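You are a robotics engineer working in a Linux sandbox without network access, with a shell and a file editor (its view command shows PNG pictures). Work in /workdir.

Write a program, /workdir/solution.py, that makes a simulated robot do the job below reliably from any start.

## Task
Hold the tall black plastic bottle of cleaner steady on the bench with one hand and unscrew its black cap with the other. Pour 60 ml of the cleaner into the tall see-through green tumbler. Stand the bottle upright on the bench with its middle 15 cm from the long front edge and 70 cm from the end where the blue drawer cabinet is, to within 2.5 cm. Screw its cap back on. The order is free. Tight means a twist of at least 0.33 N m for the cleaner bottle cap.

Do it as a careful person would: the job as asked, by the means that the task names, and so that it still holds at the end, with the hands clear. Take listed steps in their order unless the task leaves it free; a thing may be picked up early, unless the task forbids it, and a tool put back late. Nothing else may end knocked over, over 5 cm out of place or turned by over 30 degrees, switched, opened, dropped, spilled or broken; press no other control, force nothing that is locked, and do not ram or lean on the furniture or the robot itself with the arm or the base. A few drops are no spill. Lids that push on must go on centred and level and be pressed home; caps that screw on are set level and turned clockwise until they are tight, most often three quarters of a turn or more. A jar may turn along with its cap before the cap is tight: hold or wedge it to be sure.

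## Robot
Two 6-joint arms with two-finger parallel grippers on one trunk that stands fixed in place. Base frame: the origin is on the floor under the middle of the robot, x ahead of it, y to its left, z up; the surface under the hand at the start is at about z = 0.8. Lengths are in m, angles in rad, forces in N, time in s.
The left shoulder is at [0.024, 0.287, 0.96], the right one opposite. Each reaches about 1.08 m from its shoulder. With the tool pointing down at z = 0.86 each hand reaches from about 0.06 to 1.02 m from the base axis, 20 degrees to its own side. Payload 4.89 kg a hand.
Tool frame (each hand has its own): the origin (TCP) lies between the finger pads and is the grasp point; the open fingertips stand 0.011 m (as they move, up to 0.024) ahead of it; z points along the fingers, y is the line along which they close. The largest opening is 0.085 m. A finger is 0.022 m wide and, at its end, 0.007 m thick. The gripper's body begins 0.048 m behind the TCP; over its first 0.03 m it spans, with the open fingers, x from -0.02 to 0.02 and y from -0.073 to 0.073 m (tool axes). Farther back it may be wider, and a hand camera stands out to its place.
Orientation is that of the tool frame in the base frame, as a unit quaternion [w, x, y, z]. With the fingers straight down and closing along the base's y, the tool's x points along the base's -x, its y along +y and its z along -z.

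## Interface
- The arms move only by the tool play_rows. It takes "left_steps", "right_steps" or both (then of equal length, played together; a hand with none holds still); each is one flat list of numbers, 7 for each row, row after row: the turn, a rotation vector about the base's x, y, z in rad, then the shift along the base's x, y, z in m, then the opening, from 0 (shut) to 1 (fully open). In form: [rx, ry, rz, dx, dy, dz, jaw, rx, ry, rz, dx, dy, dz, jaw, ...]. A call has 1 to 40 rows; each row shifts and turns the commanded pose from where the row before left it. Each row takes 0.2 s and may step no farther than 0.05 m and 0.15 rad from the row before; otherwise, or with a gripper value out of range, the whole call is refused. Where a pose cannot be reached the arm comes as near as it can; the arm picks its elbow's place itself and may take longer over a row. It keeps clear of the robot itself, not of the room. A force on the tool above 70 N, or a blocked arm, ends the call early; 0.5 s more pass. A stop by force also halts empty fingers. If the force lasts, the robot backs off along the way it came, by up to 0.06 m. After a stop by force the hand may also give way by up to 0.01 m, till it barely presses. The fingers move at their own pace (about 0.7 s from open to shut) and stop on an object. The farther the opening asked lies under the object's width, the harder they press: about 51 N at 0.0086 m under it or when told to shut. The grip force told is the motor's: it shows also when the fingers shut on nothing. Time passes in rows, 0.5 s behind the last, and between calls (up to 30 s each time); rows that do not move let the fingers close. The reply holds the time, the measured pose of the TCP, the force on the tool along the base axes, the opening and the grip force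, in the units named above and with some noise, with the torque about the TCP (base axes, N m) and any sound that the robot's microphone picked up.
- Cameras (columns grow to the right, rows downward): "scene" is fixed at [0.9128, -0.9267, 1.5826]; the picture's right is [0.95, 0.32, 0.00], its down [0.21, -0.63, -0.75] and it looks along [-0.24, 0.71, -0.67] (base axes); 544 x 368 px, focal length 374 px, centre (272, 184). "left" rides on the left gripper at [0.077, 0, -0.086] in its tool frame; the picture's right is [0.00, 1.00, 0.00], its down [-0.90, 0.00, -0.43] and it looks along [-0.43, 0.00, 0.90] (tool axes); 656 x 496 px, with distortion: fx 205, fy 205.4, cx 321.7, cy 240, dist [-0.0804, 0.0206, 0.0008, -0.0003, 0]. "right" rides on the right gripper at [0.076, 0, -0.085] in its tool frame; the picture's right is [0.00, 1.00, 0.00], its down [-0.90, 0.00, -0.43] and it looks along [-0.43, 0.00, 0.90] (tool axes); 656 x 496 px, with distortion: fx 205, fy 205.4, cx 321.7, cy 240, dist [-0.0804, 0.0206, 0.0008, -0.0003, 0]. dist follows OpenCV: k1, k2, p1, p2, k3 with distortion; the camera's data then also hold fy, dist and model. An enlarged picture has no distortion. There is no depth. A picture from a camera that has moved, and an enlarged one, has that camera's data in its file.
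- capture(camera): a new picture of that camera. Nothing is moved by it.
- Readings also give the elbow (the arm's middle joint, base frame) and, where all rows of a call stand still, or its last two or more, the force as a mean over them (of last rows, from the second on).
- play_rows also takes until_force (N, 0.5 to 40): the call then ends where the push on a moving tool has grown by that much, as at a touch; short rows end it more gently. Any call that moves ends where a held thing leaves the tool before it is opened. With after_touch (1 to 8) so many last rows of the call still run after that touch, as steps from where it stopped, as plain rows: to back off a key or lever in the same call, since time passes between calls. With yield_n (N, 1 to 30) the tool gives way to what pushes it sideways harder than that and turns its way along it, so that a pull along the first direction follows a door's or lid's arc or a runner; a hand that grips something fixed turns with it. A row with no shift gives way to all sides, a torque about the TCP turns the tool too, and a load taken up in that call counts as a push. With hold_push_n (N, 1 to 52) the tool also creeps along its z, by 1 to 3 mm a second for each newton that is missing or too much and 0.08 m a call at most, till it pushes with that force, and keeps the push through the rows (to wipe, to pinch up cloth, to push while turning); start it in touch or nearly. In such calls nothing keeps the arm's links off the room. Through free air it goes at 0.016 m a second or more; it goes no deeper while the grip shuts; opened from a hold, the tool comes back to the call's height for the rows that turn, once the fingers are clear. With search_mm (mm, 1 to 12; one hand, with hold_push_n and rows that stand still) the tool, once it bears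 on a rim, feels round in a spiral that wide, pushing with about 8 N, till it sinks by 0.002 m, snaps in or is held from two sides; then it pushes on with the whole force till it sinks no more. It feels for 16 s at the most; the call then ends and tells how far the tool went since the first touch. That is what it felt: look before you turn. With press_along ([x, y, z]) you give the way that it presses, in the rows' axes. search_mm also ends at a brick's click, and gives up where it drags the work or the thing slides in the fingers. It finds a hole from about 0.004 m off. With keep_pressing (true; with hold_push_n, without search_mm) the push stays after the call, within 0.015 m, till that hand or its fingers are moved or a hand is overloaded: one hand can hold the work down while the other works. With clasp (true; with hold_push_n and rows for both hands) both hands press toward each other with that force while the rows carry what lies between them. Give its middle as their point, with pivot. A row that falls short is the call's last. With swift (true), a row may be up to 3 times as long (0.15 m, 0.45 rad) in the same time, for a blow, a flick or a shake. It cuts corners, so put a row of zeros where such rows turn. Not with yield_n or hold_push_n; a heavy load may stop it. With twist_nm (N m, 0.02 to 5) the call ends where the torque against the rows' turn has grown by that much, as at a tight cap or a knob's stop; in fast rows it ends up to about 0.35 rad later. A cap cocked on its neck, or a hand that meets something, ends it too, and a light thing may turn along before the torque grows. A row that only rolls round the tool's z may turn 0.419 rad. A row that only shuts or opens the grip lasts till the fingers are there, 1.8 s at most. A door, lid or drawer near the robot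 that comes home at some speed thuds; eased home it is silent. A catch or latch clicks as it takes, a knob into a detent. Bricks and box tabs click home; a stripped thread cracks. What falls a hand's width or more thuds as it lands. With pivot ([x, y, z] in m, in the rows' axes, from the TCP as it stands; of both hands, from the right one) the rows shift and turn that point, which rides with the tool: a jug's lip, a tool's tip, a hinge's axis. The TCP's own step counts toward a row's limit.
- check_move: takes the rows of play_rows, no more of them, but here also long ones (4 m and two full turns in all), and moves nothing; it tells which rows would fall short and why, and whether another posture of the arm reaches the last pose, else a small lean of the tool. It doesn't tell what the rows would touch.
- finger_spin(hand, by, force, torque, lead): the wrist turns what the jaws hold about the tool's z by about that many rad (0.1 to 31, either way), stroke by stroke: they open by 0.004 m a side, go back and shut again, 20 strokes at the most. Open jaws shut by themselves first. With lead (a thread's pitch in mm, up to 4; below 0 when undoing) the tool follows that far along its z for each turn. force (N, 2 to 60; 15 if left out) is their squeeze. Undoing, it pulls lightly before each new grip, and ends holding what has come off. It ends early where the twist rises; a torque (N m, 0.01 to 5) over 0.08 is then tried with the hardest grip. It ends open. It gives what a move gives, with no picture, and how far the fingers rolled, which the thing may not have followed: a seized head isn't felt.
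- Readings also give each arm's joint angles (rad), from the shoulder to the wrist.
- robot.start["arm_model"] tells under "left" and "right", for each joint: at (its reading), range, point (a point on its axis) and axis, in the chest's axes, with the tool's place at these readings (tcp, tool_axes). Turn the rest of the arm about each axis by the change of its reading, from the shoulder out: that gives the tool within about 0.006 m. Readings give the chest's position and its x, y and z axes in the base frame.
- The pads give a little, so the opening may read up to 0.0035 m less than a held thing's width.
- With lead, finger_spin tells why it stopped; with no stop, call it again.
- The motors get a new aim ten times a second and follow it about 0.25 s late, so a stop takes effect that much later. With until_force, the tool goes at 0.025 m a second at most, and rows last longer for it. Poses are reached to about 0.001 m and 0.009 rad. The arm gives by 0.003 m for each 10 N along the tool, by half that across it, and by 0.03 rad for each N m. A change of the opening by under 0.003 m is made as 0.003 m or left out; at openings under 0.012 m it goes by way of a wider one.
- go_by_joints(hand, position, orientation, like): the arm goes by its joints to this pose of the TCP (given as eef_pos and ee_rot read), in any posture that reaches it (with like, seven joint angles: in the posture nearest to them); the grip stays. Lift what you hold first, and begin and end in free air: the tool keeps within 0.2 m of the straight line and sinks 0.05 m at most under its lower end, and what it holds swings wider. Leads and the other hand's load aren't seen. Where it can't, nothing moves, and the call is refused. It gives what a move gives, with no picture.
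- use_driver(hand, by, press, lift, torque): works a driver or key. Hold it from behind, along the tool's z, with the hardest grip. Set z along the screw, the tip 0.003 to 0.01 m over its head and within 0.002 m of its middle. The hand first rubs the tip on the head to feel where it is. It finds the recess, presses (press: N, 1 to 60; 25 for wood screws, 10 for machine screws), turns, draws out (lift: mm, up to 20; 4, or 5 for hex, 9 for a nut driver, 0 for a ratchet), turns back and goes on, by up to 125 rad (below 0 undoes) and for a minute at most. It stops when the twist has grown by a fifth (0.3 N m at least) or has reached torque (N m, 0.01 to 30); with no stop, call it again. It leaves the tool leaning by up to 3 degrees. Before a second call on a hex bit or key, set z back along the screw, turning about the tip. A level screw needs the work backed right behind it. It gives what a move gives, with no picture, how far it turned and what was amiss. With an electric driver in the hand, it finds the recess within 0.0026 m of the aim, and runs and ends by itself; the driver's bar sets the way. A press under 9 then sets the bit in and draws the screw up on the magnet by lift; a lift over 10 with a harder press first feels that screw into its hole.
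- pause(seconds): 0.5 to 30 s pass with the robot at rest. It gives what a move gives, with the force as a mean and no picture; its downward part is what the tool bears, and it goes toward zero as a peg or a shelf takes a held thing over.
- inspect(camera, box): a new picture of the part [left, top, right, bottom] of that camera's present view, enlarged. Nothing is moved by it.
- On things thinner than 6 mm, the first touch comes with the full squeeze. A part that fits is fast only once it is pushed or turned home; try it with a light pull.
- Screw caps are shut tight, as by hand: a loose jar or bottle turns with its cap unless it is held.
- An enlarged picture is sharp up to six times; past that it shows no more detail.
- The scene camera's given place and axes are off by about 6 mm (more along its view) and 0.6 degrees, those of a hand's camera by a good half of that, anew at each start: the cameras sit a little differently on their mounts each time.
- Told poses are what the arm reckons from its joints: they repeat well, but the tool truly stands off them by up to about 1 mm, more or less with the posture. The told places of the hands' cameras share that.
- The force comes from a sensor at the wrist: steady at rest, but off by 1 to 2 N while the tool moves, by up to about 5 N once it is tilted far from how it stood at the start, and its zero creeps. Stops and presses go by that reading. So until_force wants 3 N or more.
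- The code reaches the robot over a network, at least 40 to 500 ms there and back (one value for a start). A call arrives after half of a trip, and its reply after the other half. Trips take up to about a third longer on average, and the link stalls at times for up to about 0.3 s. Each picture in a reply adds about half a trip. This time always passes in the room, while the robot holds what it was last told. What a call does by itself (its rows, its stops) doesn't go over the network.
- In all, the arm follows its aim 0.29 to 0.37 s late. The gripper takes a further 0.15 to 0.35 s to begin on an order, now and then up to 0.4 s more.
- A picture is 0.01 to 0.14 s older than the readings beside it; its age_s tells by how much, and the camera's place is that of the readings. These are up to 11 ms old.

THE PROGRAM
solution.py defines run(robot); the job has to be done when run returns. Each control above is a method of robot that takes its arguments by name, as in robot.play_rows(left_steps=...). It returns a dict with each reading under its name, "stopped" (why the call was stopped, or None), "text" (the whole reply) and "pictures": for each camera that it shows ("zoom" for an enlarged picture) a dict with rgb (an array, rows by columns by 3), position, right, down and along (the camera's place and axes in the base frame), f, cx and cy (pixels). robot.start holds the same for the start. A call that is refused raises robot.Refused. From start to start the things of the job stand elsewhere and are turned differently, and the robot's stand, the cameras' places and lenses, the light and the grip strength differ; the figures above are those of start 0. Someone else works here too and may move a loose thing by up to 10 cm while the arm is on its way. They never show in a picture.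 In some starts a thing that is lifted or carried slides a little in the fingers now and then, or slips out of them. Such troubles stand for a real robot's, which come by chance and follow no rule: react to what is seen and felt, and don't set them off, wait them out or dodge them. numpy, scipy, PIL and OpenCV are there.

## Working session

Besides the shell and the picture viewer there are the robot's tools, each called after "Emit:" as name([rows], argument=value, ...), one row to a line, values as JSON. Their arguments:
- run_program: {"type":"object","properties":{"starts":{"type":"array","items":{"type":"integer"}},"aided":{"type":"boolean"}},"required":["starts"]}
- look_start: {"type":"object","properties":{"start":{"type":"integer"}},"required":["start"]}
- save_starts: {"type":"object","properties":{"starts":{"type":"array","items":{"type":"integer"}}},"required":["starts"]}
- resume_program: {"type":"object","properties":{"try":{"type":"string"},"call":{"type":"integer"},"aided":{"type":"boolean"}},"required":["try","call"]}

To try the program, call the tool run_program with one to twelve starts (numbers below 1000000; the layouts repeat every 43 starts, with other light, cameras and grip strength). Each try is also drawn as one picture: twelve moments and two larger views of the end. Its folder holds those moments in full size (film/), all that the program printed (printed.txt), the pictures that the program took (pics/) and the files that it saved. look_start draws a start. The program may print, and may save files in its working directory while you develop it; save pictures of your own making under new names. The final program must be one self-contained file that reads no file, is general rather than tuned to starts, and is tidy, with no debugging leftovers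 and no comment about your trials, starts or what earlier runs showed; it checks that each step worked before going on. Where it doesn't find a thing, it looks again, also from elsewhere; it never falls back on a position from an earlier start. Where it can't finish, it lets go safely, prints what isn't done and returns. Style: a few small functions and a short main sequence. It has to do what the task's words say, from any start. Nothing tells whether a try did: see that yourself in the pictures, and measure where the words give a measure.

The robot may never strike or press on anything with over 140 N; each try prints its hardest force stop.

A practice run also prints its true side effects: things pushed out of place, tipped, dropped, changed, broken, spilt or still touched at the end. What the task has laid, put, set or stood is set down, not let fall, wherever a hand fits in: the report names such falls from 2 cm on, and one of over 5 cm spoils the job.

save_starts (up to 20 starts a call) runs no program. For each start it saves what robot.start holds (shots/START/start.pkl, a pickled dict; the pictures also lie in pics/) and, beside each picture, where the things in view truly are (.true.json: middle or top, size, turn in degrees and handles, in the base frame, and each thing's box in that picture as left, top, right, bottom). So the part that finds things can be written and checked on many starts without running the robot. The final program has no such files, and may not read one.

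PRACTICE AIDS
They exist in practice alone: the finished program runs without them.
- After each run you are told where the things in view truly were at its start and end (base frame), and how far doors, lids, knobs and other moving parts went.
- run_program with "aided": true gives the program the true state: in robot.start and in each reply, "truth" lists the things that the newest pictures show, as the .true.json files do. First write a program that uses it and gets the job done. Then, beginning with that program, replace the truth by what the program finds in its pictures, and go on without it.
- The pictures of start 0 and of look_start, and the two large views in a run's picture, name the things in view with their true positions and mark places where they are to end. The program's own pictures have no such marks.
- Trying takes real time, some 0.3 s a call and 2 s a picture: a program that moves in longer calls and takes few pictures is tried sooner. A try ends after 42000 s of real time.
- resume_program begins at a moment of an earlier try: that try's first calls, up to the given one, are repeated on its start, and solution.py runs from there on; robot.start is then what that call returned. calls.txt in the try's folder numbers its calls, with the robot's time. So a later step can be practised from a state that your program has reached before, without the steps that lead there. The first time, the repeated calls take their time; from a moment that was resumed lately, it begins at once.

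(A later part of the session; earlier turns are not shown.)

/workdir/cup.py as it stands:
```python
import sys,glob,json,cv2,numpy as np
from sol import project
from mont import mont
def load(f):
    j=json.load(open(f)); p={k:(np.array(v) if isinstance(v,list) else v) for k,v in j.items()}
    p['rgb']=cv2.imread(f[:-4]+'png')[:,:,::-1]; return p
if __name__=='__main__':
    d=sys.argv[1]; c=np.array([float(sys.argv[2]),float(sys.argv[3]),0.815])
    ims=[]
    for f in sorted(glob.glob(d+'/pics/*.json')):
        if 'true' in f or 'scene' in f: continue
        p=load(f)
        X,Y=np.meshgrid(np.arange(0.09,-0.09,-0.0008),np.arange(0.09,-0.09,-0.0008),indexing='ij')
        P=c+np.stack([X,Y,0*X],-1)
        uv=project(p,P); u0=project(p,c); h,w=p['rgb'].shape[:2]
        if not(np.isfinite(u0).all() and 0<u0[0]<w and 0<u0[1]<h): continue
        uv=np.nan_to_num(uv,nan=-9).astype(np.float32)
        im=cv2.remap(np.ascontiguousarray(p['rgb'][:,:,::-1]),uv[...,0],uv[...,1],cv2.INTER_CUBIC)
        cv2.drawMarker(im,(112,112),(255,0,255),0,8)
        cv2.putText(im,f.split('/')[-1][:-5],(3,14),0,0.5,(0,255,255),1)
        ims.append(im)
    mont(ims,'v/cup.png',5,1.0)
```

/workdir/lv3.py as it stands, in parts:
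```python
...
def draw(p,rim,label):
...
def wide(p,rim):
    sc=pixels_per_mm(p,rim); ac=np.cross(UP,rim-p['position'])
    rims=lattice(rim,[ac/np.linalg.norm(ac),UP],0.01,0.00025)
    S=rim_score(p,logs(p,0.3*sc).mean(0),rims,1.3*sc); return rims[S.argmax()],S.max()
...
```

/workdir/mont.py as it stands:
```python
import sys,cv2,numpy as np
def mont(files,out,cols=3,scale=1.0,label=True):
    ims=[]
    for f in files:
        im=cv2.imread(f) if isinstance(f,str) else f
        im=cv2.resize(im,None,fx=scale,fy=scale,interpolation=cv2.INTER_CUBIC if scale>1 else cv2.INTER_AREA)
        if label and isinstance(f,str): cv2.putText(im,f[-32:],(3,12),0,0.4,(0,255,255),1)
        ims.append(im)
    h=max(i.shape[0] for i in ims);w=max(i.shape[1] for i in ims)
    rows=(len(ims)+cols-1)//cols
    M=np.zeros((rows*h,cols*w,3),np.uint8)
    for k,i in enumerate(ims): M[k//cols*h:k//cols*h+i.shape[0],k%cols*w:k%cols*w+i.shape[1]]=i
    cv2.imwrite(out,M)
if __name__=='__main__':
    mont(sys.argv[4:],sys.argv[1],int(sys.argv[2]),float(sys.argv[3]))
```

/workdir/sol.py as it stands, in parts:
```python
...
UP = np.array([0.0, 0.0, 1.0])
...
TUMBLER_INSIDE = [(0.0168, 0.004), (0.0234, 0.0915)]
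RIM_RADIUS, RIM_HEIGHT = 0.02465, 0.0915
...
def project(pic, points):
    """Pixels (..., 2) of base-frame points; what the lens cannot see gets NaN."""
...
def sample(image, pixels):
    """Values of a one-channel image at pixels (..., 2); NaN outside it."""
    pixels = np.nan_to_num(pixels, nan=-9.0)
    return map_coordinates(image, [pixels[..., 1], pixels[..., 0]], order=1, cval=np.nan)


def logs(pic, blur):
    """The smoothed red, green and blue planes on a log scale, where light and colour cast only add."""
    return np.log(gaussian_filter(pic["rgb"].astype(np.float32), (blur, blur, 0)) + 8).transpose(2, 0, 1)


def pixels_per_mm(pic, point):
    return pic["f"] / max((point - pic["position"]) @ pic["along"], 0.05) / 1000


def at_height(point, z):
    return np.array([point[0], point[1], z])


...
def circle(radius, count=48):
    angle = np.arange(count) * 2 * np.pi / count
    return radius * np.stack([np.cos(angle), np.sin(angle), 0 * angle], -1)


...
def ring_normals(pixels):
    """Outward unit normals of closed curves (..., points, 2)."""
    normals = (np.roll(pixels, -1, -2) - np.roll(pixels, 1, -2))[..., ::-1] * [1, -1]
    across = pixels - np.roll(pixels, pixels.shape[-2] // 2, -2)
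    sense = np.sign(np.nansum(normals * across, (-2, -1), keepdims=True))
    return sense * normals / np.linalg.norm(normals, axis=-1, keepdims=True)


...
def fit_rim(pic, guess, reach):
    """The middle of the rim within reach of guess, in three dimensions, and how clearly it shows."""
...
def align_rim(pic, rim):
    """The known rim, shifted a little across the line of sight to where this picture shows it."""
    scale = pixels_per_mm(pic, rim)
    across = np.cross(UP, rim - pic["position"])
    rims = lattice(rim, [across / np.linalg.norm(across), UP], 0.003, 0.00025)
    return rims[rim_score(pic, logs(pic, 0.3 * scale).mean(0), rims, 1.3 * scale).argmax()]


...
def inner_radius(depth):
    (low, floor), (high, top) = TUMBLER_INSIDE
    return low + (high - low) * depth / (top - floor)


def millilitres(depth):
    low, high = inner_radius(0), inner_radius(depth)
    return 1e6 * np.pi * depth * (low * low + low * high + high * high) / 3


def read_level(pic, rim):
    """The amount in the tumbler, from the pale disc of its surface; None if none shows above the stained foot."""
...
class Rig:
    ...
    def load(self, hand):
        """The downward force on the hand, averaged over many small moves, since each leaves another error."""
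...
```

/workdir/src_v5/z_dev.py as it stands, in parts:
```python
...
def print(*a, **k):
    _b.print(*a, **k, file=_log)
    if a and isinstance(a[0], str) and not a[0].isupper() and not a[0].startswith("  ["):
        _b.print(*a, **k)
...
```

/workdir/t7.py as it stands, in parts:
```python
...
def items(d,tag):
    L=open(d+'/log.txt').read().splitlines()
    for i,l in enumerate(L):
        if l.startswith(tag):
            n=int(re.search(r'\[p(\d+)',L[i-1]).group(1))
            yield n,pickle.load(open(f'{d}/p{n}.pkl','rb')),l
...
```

View /workdir/v/a.png

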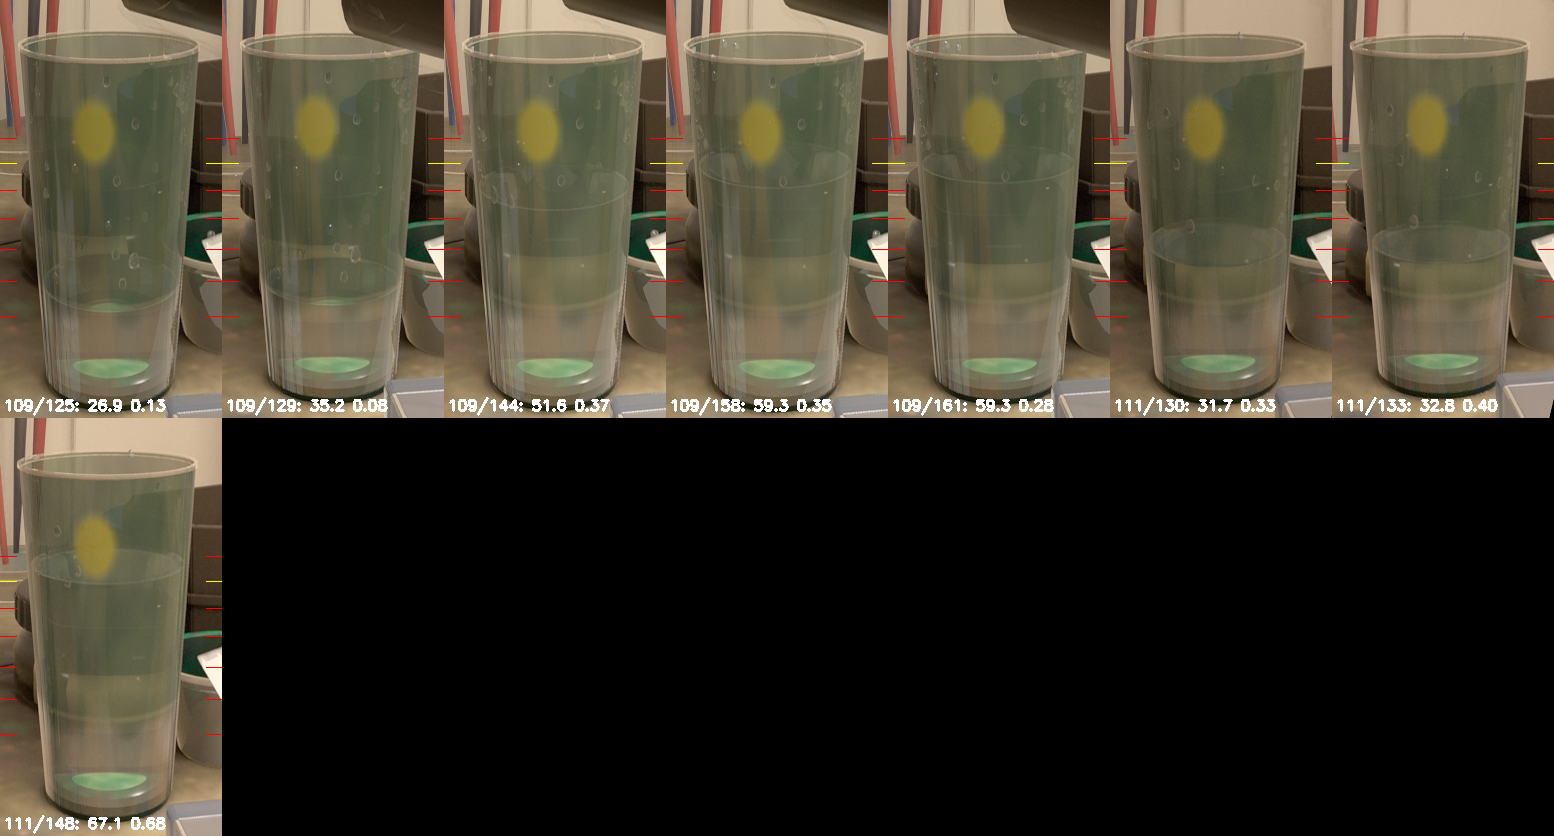

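```bash
cd /workdir; cat > gset.py <<'E'
"""collect gauge pictures with the rim that the program used -> gset.pkl"""
import glob,re,pickle,io,contextlib
from sol import *
from cup import load
from t7 import items
RIMS={129:(.947,.118),132:(.947,.118),133:(.947,.068),134:(.897,.069),135:(.997,.019),136:(.847,.168),137:(1.047,.168),138:(.897,.219),139:(.947,.018),140:(.847,.119),141:(.897,.168),142:(.947,.069),
102:(.947,.118),103:(.847,.168),105:(.997,.019),106:(.947,.018),107:(.897,.168),108:(.847,.069),109:(.947,.219),111:(.897,.068),112:(.847,.118),113:(.847,.068),115:(.897,.118),116:(.847,.019)}
S=[]
for d in sorted(glob.glob('runs/037_*')+glob.glob('runs/048_*')):
    n=int(d.split('start')[1]); rim0=np.array([*RIMS[n],0.8915]); prev=None; rim=None
    for f in sorted(glob.glob(d+'/pics/*zoom.json')):
        p=load(f)
        if abs(p['right'][2])<0.8: continue
        if np.linalg.norm(p['position']-rim0)>0.22:
            if prev is not None: rim=fit_rim(prev,rim0,0.02)[0]; prev=None
            S.append((f"{n}/{f[-13:-10]}",p,rim))
        else: prev=p
for d in sorted(glob.glob('runs/029_*')+glob.glob('runs/036_*')+glob.glob('runs/047_*')):
    for k,(p,r),l in items(d,'LEVEL'):
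        nums=[float(x) for x in re.findall(r'-?\d+\.?\d*(?:e-?\d+)?',l)]
        S.append((f"{d.split('start')[1]}/{k}",p,np.array(nums[2:5])))
pickle.dump(S,open('gset.pkl','wb')); print(len(S))
E
python3 gset.py; cat > g1.py <<'E'
import pickle,io,contextlib
from sol import *
from lv3 import wide
S=pickle.load(open('gset.pkl','rb')); out=[]
for name,p,rim in S:
    o=io.StringIO()
    with contextlib.redirect_stdout(o): read_level(p,rim)
    w=o.getvalue().split(); r2,s2=wide(p,rim); a=align_rim(p,rim)
    out.append(f"{name} {float(w[1]):.0f} {float(w[2]):.2f} d{np.linalg.norm(r2-a)*1000:.0f}")
print(' | '.join(out))
E
python3 g1.py
```

```text
136
129/126 33 0.43 d0 | 129/140 58 0.76 d0 | 132/128 20 0.15 d0 | 132/132 54 0.12 d0 | 132/147 51 0.67 d0 | 132/161 58 0.61 d0 | 133/127 41 0.19 d0 | 133/131 25 0.36 d0 | 133/144 61 0.73 d0 | 134/129 27 0.07 d0 | 134/132 21 0.06 d0 | 134/147 56 0.65 d0 | 134/161 59 0.63 d0 | 135/127 38 0.69 d0 | 135/140 56 0.75 d0 | 135/154 61 0.73 d0 | 136/129 34 0.34 d0 | 136/142 56 0.79 d0 | 136/156 61 0.77 d0 | 137/131 33 0.37 d0 | 137/145 59 0.69 d0 | 138/128 20 0.20 d0 | 138/131 70 0.25 d0 | 138/146 52 0.68 d0 | 138/160 61 0.76 d0 | 139/129 28 0.32 d0 | 139/142 58 0.60 d0 | 140/127 26 0.48 d0 | 140/141 57 0.63 d0 | 141/126 33 0.33 d0 | 141/140 61 0.70 d0 | 142/127 21 0.26 d0 | 142/130 21 0.28 d0 | 142/145 54 0.61 d0 | 142/159 59 0.64 d0 | 102/128 36 0.37 d0 | 102/141 62 0.61 d0 | 103/129 26 0.47 d0 | 103/142 60 0.65 d0 | 105/128 40 0.67 d0 | 105/141 59 0.60 d0 | 106/130 32 0.29 d0 | 106/143 62 0.70 d0 | 107/128 36 0.43 d3 | 107/141 58 0.62 d0 | 108/129 38 0.68 d0 | 108/143 60 0.77 d0 | 109/125 27 0.14 d0 | 109/129 36 0.08 d0 | 109/144 52 0.32 d0 | 109/158 60 0.30 d0 | 109/161 60 0.25 d0 | 111/130 33 0.30 d0 | 111/133 33 0.43 d0 | 111/148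 67 0.63 d0 | 112/127 40 0.61 d0 | 112/141 58 0.66 d0 | 113/129 39 0.83 d0 | 113/142 60 0.69 d0 | 115/129 39 0.60 d0 | 115/143 60 0.60 d0 | 116/128 43 0.64 d0 | 116/141 60 0.71 d0 | 26/109 35 0.52 d0 | 26/121 56 0.65 d0 | 26/133 63 0.65 d0 | 27/109 33 0.34 d0 | 27/121 56 0.72 d0 | 27/133 62 0.71 d0 | 28/111 28 0.31 d0 | 28/123 59 0.55 d0 | 29/109 33 0.41 d0 | 29/121 60 0.69 d0 | 30/109 45 0.73 d0 | 30/121 60 0.70 d0 | 31/115 21 0.29 d0 | 31/118 21 0.33 d0 | 31/130 57 0.64 d0 | 33/109 32 0.40 d0 | 33/121 59 0.72 d0 | 34/109 70 0.08 d0 | 34/112 97 0.12 d0 | 34/125 48 0.70 d0 | 34/137 59 0.71 d0 | 35/109 31 0.44 d0 | 35/121 57 0.75 d0 | 36/109 27 0.38 d0 | 36/121 55 0.74 d0 | 36/133 63 0.75 d0 | 37/109 31 0.44 d0 | 37/121 57 0.70 d0 | 38/105 28 0.12 d0 | 38/108 27 0.12 d0 | 38/121 56 0.53 d0 | 38/133 59 0.53 d0 | 39/233 24 0.22 d0 | 39/236 31 0.07 d0 | 39/249 43 0.45 d0 | 39/261 61 0.66 d0 | 40/105 29 0.41 d0 | 40/117 59 0.71 d0 | 41/128 19 0.19 d0 | 41/131 19 0.22 d0 | 41/144 48 0.76 d0 | 41/156 58 0.68 d0 | 42/105 28 0.23 d0 | 42/108 27 0.33 d0 | 42/120 59 0.54 d0 | 44/105 35 0.39 d0 | 44/117 58 0.68 d0 | 45/171 27 0.32 d0 | 45/183 61 0.67 d0 | 61/105 23 0.30 d0 | 61/117 59 0.68 d0 | 67/105 30 0.35 d0 | 67/117 59 0.67 d0 | 71/105 35 0.06 d0 | 71/108 25 0.14 d0 | 71/121 31 0.38 d0 | 71/133 62 0.61 d0 | 74/174 33 0.37 d0 | 74/186 60 0.65 d0 | 75/105 28 0.34 d0 | 75/117 59 0.76 d0 | 100/103 53 0.74 d0 | 100/115 59 0.75 d0 | 101/105 35 0.32 d0 | 101/117 59 0.53 d0 | 114/105 37 0.60 d0 | 114/117 58 0.68 d0 | 177/105 39 0.77 d0 | 177/117 57 0.68 d0 | 182/105 28 0.38 d0 | 182/117 58 0.61 d0 | 183/105 39 0.83 d0 | 183/117 57 0.70 d0
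```

```bash
cd /workdir; cat > g2.py <<'E'
import glob,sys
from sol import *
from cup import load
np.set_printoptions(precision=4,suppress=True)
F=sorted(glob.glob('runs/048_start111/pics/*zoom.json')); print([f[-13:-10] for f in F]); P=[load(f) for f in F]
for guess in ([.897,.068,.8915],[.896,.066,.8915],[.8935,.064,.8915],[.899,.065,.8915]):
    rim,s=fit_rim(P[3],np.array(guess),0.012); print('face',rim,round(s,2))
    for k in (5,7):
        rim,s=fit_rim(P[k],rim,0.02); print('  near',rim,round(s,2))
    for k in (8,9): read_level(P[k],rim)
E
python3 g2.py
```

```text
['011', '012', '113', '114', '117', '118', '121', '122', '130', '133', '137', '138', '140', '141', '148']
face [0.8919 0.0628 0.8898] 0.87
  near [0.8955 0.0631 0.8952] 0.65
  near [0.8952 0.0635 0.8959] 0.87
LEVEL 31.490437346085212 0.3001851 [0.8952 0.0635 0.8959] [-0.0003 -0.0004  0.    ]
LEVEL 32.41388978944102 0.27390125 [0.8952 0.0635 0.8959] [-0.0001 -0.0002 -0.0002]
face [0.893  0.0626 0.8892] 0.87
  near [0.8956 0.0631 0.8952] 0.65
  near [0.8952 0.0635 0.8959] 0.87
LEVEL 31.490437346085212 0.29893717 [0.8952 0.0635 0.8959] [-0.0003 -0.0004  0.    ]
LEVEL 32.41388978944102 0.27283758 [0.8952 0.0635 0.8959] [-0.0001 -0.0002 -0.0002]
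face [0.8924 0.0627 0.8895] 0.87
  near [0.8955 0.0631 0.8952] 0.65
  near [0.8952 0.0635 0.8959] 0.87
LEVEL 31.490437346085212 0.29759747 [0.8952 0.0635 0.8959] [-0.0003 -0.0004  0.    ]
LEVEL 32.41388978944102 0.27073106 [0.8952 0.0635 0.8959] [-0.0001 -0.0002 -0.0002]
face [0.8919 0.0628 0.8898] 0.87
  near [0.8956 0.0631 0.8952] 0.65
  near [0.8955 0.0634 0.8956] 0.86
LEVEL 31.260481974218617 0.34680143 [0.8955 0.0634 0.8956] [-0.0004 -0.0006  0.0002]
LEVEL 32.18248146325081 0.2628064 [0.8955 0.0634 0.8956] [-0.0001 -0.0002  0.    ]
```

```bash
cd /workdir; cat > g3.py <<'E'
import pickle,sys
from sol import *
from lv3 import draw
from mont import mont
S={n:(p,r) for n,p,r in pickle.load(open('gset.pkl','rb'))}
ims=[]
for n in sys.argv[1:]:
    p,r=S[n]; im=draw(p,align_rim(p,r),n); g=im[150:420].astype(np.float32); lo,hi=np.percentile(g,(2,97)); ims.append(np.clip((g-lo)/(hi-lo)*255,0,255).astype(np.uint8))
mont(ims,'v/a.png',7,1.0)
E
python3 g3.py 132/128 132/132 133/127 133/131 134/129 138/128 138/131 34/109 38/105 38/108 39/233 71/105 109/125 142/127
```

```text
(no output)
```

View /workdir/v/a.png

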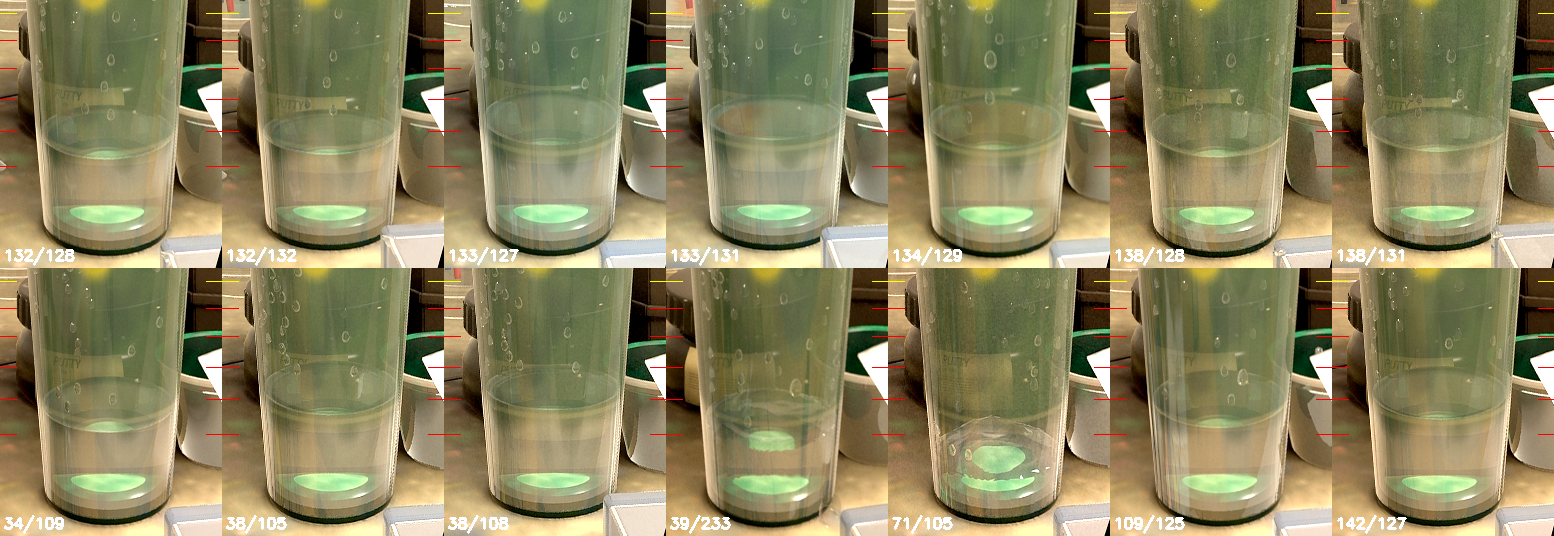

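```bash
cd /workdir; cat > g4.py <<'E'
import pickle,io,contextlib
from sol import *
S=pickle.load(open('gset.pkl','rb'))
TRUE={'132/128':20,'132/132':20,'133/127':25,'134/129':21,'134/132':21,'138/128':20,'138/131':20,'109/125':20,'109/129':20,'34/109':18,'34/112':18,'38/105':23,'38/108':23,'39/233':15,'39/236':15,'71/105':8,'71/108':8}
depths=np.arange(0.018,0.08,0.0002); ML=millilitres(depths); heights=depths+TUMBLER_INSIDE[0][1]-RIM_HEIGHT
data=[]
for name,p,rim in S:
    rim=align_rim(p,rim); sc=pixels_per_mm(p,rim); gray=logs(p,0.3*sc).mean(0)
    sight=at_height(rim-p['position'],0); sight/=np.linalg.norm(sight); across=np.cross(UP,sight)
    ring=circle(1,120); far=ring@sight
    V={}
    for lat in (-0.0005,0,0.0005):
      for dr in (-0.0004,0,0.0004):
        px=project(p,rim+lat*across+(inner_radius(depths)[:,None,None]+dr)*ring+heights[:,None,None]*UP); n=sc*ring_normals(px)
        V[lat,dr]=np.stack([np.nan_to_num(sample(gray,px+k*n)) for k in (-1,-0.7,-0.5,0,0.5,0.7,1)]).astype(np.float32)
    base=np.tanh((V[0,0][2]-V[0,0][4])/0.06).mean(1)
    data.append((name,TRUE.get(name,ML[base.argmax()]),V,far))
def ev(tag,f,keys):
    T=[];Fa=[]
    for name,true,V,far in data:
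        s=np.max([f(V[k],far) for k in keys],0); near=np.abs(ML-true)<2.5
        Fa.append((s[np.abs(ML-true)>5].max(),name))
        if near.any(): T.append((s[near].max(),name,true,s[near].max()>=s.max()-1e-6))
    hi=sorted(t for t in T if t[2]>26); lo=sorted(t for t in T if t[2]<=26)
    print(tag,'| true>26 min',[round(float(t[0]),2) for t in hi[:5]],'wrong',sum(not t[3] for t in hi),'| low',np.round(np.percentile([t[0] for t in lo],[10,50]),2),'wrong',sum(not t[3] for t in lo),'/',len(lo),'| false max',[(round(float(a),2),n) for a,n in sorted(Fa)[-3:]])
K0=[(0,0)]; K3=[(l,0) for l in (-0.0005,0,0.0005)]; K9=list(data[0][2])
step=lambda v,far:np.tanh((v[2]-v[4])/0.06).mean(1)
ev('base',step,K0); ev('lat',step,K3); ev('lat+r',step,K9)
for t in (0.02,0.03):
    ev(f'tanh{t}',lambda v,far:np.tanh((v[2]-v[4])/t).mean(1),K3)
    ev(f'tanh{t} no sides',lambda v,far:np.tanh((v[2]-v[4])/t)[:,np.abs(far)>0.35].mean(1),K3)
    ev(f'far step + near ridge {t}',lambda v,far:np.tanh(np.where(far>0,v[2]-v[4],v[3]-(v[1]+v[5])/2)/t)[:,np.abs(far)>0.35].mean(1),K3)
    ev(f'far step + near either {t}',lambda v,far:np.tanh(np.where(far>0,v[2]-v[4],np.maximum(v[2],v[3])-v[5])/t)[:,np.abs(far)>0.35].mean(1),K3)
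    ev(f'centre-outside {t}',lambda v,far:np.tanh((v[3]-v[5])/t)[:,np.abs(far)>0.35].mean(1),K3)
    ev(f'ridge {t}',lambda v,far:np.tanh((v[3]-(v[1]+v[5])/2)/t)[:,np.abs(far)>0.35].mean(1),K3)
E
python3 g4.py
```

```text
base | true>26 min [0.24, 0.25, 0.29, 0.3, 0.3] wrong 0 | low [-0.03  0.15] wrong 12 / 23 | false max [(0.25, '138/131'), (0.27, '29/121'), (0.27, '133/131')]
lat | true>26 min [0.29, 0.31, 0.32, 0.34, 0.34] wrong 0 | low [0.04 0.19] wrong 8 / 23 | false max [(0.29, '29/121'), (0.29, '108/143'), (0.3, '133/131')]
lat+r | true>26 min [0.32, 0.38, 0.39, 0.39, 0.4] wrong 2 | low [0.15 0.29] wrong 5 / 23 | false max [(0.31, '138/131'), (0.31, '29/121'), (0.31, '39/233')]
tanh0.02 | true>26 min [0.37, 0.39, 0.41, 0.41, 0.42] wrong 2 | low [0.03 0.24] wrong 8 / 23 | false max [(0.37, '39/233'), (0.38, '108/143'), (0.39, '29/121')]
tanh0.02 no sides | true>26 min [0.38, 0.42, 0.46, 0.47, 0.49] wrong 1 | low [0.09 0.47] wrong 5 / 23 | false max [(0.59, '101/117'), (0.61, '133/144'), (0.61, '29/121')]
far step + near ridge 0.02 | true>26 min [0.45, 0.47, 0.47, 0.52, 0.53] wrong 16 | low [0.41 0.55] wrong 3 / 23 | false max [(0.69, '116/128'), (0.7, '74/186'), (0.7, '103/142')]
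far step + near either 0.02 | true>26 min [0.49, 0.5, 0.53, 0.54, 0.55] wrong 1 | low [0.21 0.47] wrong 6 / 23 | false max [(0.62, '112/141'), (0.62, '101/117'), (0.62, '29/121')]
centre-outside 0.02 | true>26 min [0.38, 0.48, 0.49, 0.49, 0.5] wrong 1 | low [0.23 0.44] wrong 5 / 23 | false max [(0.49, '112/141'), (0.49, '140/141'), (0.5, '29/121')]
ridge 0.02 | true>26 min [0.16, 0.31, 0.32, 0.32, 0.33] wrong 17 | low [0.54 0.66] wrong 3 / 23 | false max [(0.49, '28/123'), (0.5, '40/105'), (0.52, '108/129')]
tanh0.03 | true>26 min [0.35, 0.35, 0.38, 0.39, 0.4] wrong 1 | low [0.03 0.23] wrong 7 / 23 | false max [(0.33, '39/233'), (0.35, '108/143'), (0.36, '29/121')]
tanh0.03 no sides | true>26 min [0.35, 0.42, 0.44, 0.45, 0.47] wrong 0 | low [0.07 0.46] wrong 5 / 23 | false max [(0.55, '133/144'), (0.55, '101/117'), (0.57, '29/121')]
far step + near ridge 0.03 | true>26 min [0.45, 0.45, 0.46, 0.47, 0.49] wrong 10 | low [0.37 0.51] wrong 2 / 23 | false max [(0.63, '39/261'), (0.63, '103/142'), (0.64, '74/186')]
far step + near either 0.03 | true>26 min [0.48, 0.49, 0.52, 0.52, 0.53] wrong 0 | low [0.2  0.45] wrong 5 / 23 | false max [(0.58, '112/141'), (0.58, '29/121'), (0.59, '101/117')]
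centre-outside 0.03 | true>26 min [0.34, 0.45, 0.45, 0.47, 0.48] wrong 1 | low [0.22 0.42] wrong 4 / 23 | false max [(0.43, '112/141'), (0.44, '29/121'), (0.44, '140/141')]
ridge 0.03 | true>26 min [0.16, 0.27, 0.28, 0.29, 0.29] wrong 14 | low [0.49 0.63] wrong 2 / 23 | false max [(0.43, '71/121'), (0.45, '40/105'), (0.46, '108/129')]
```

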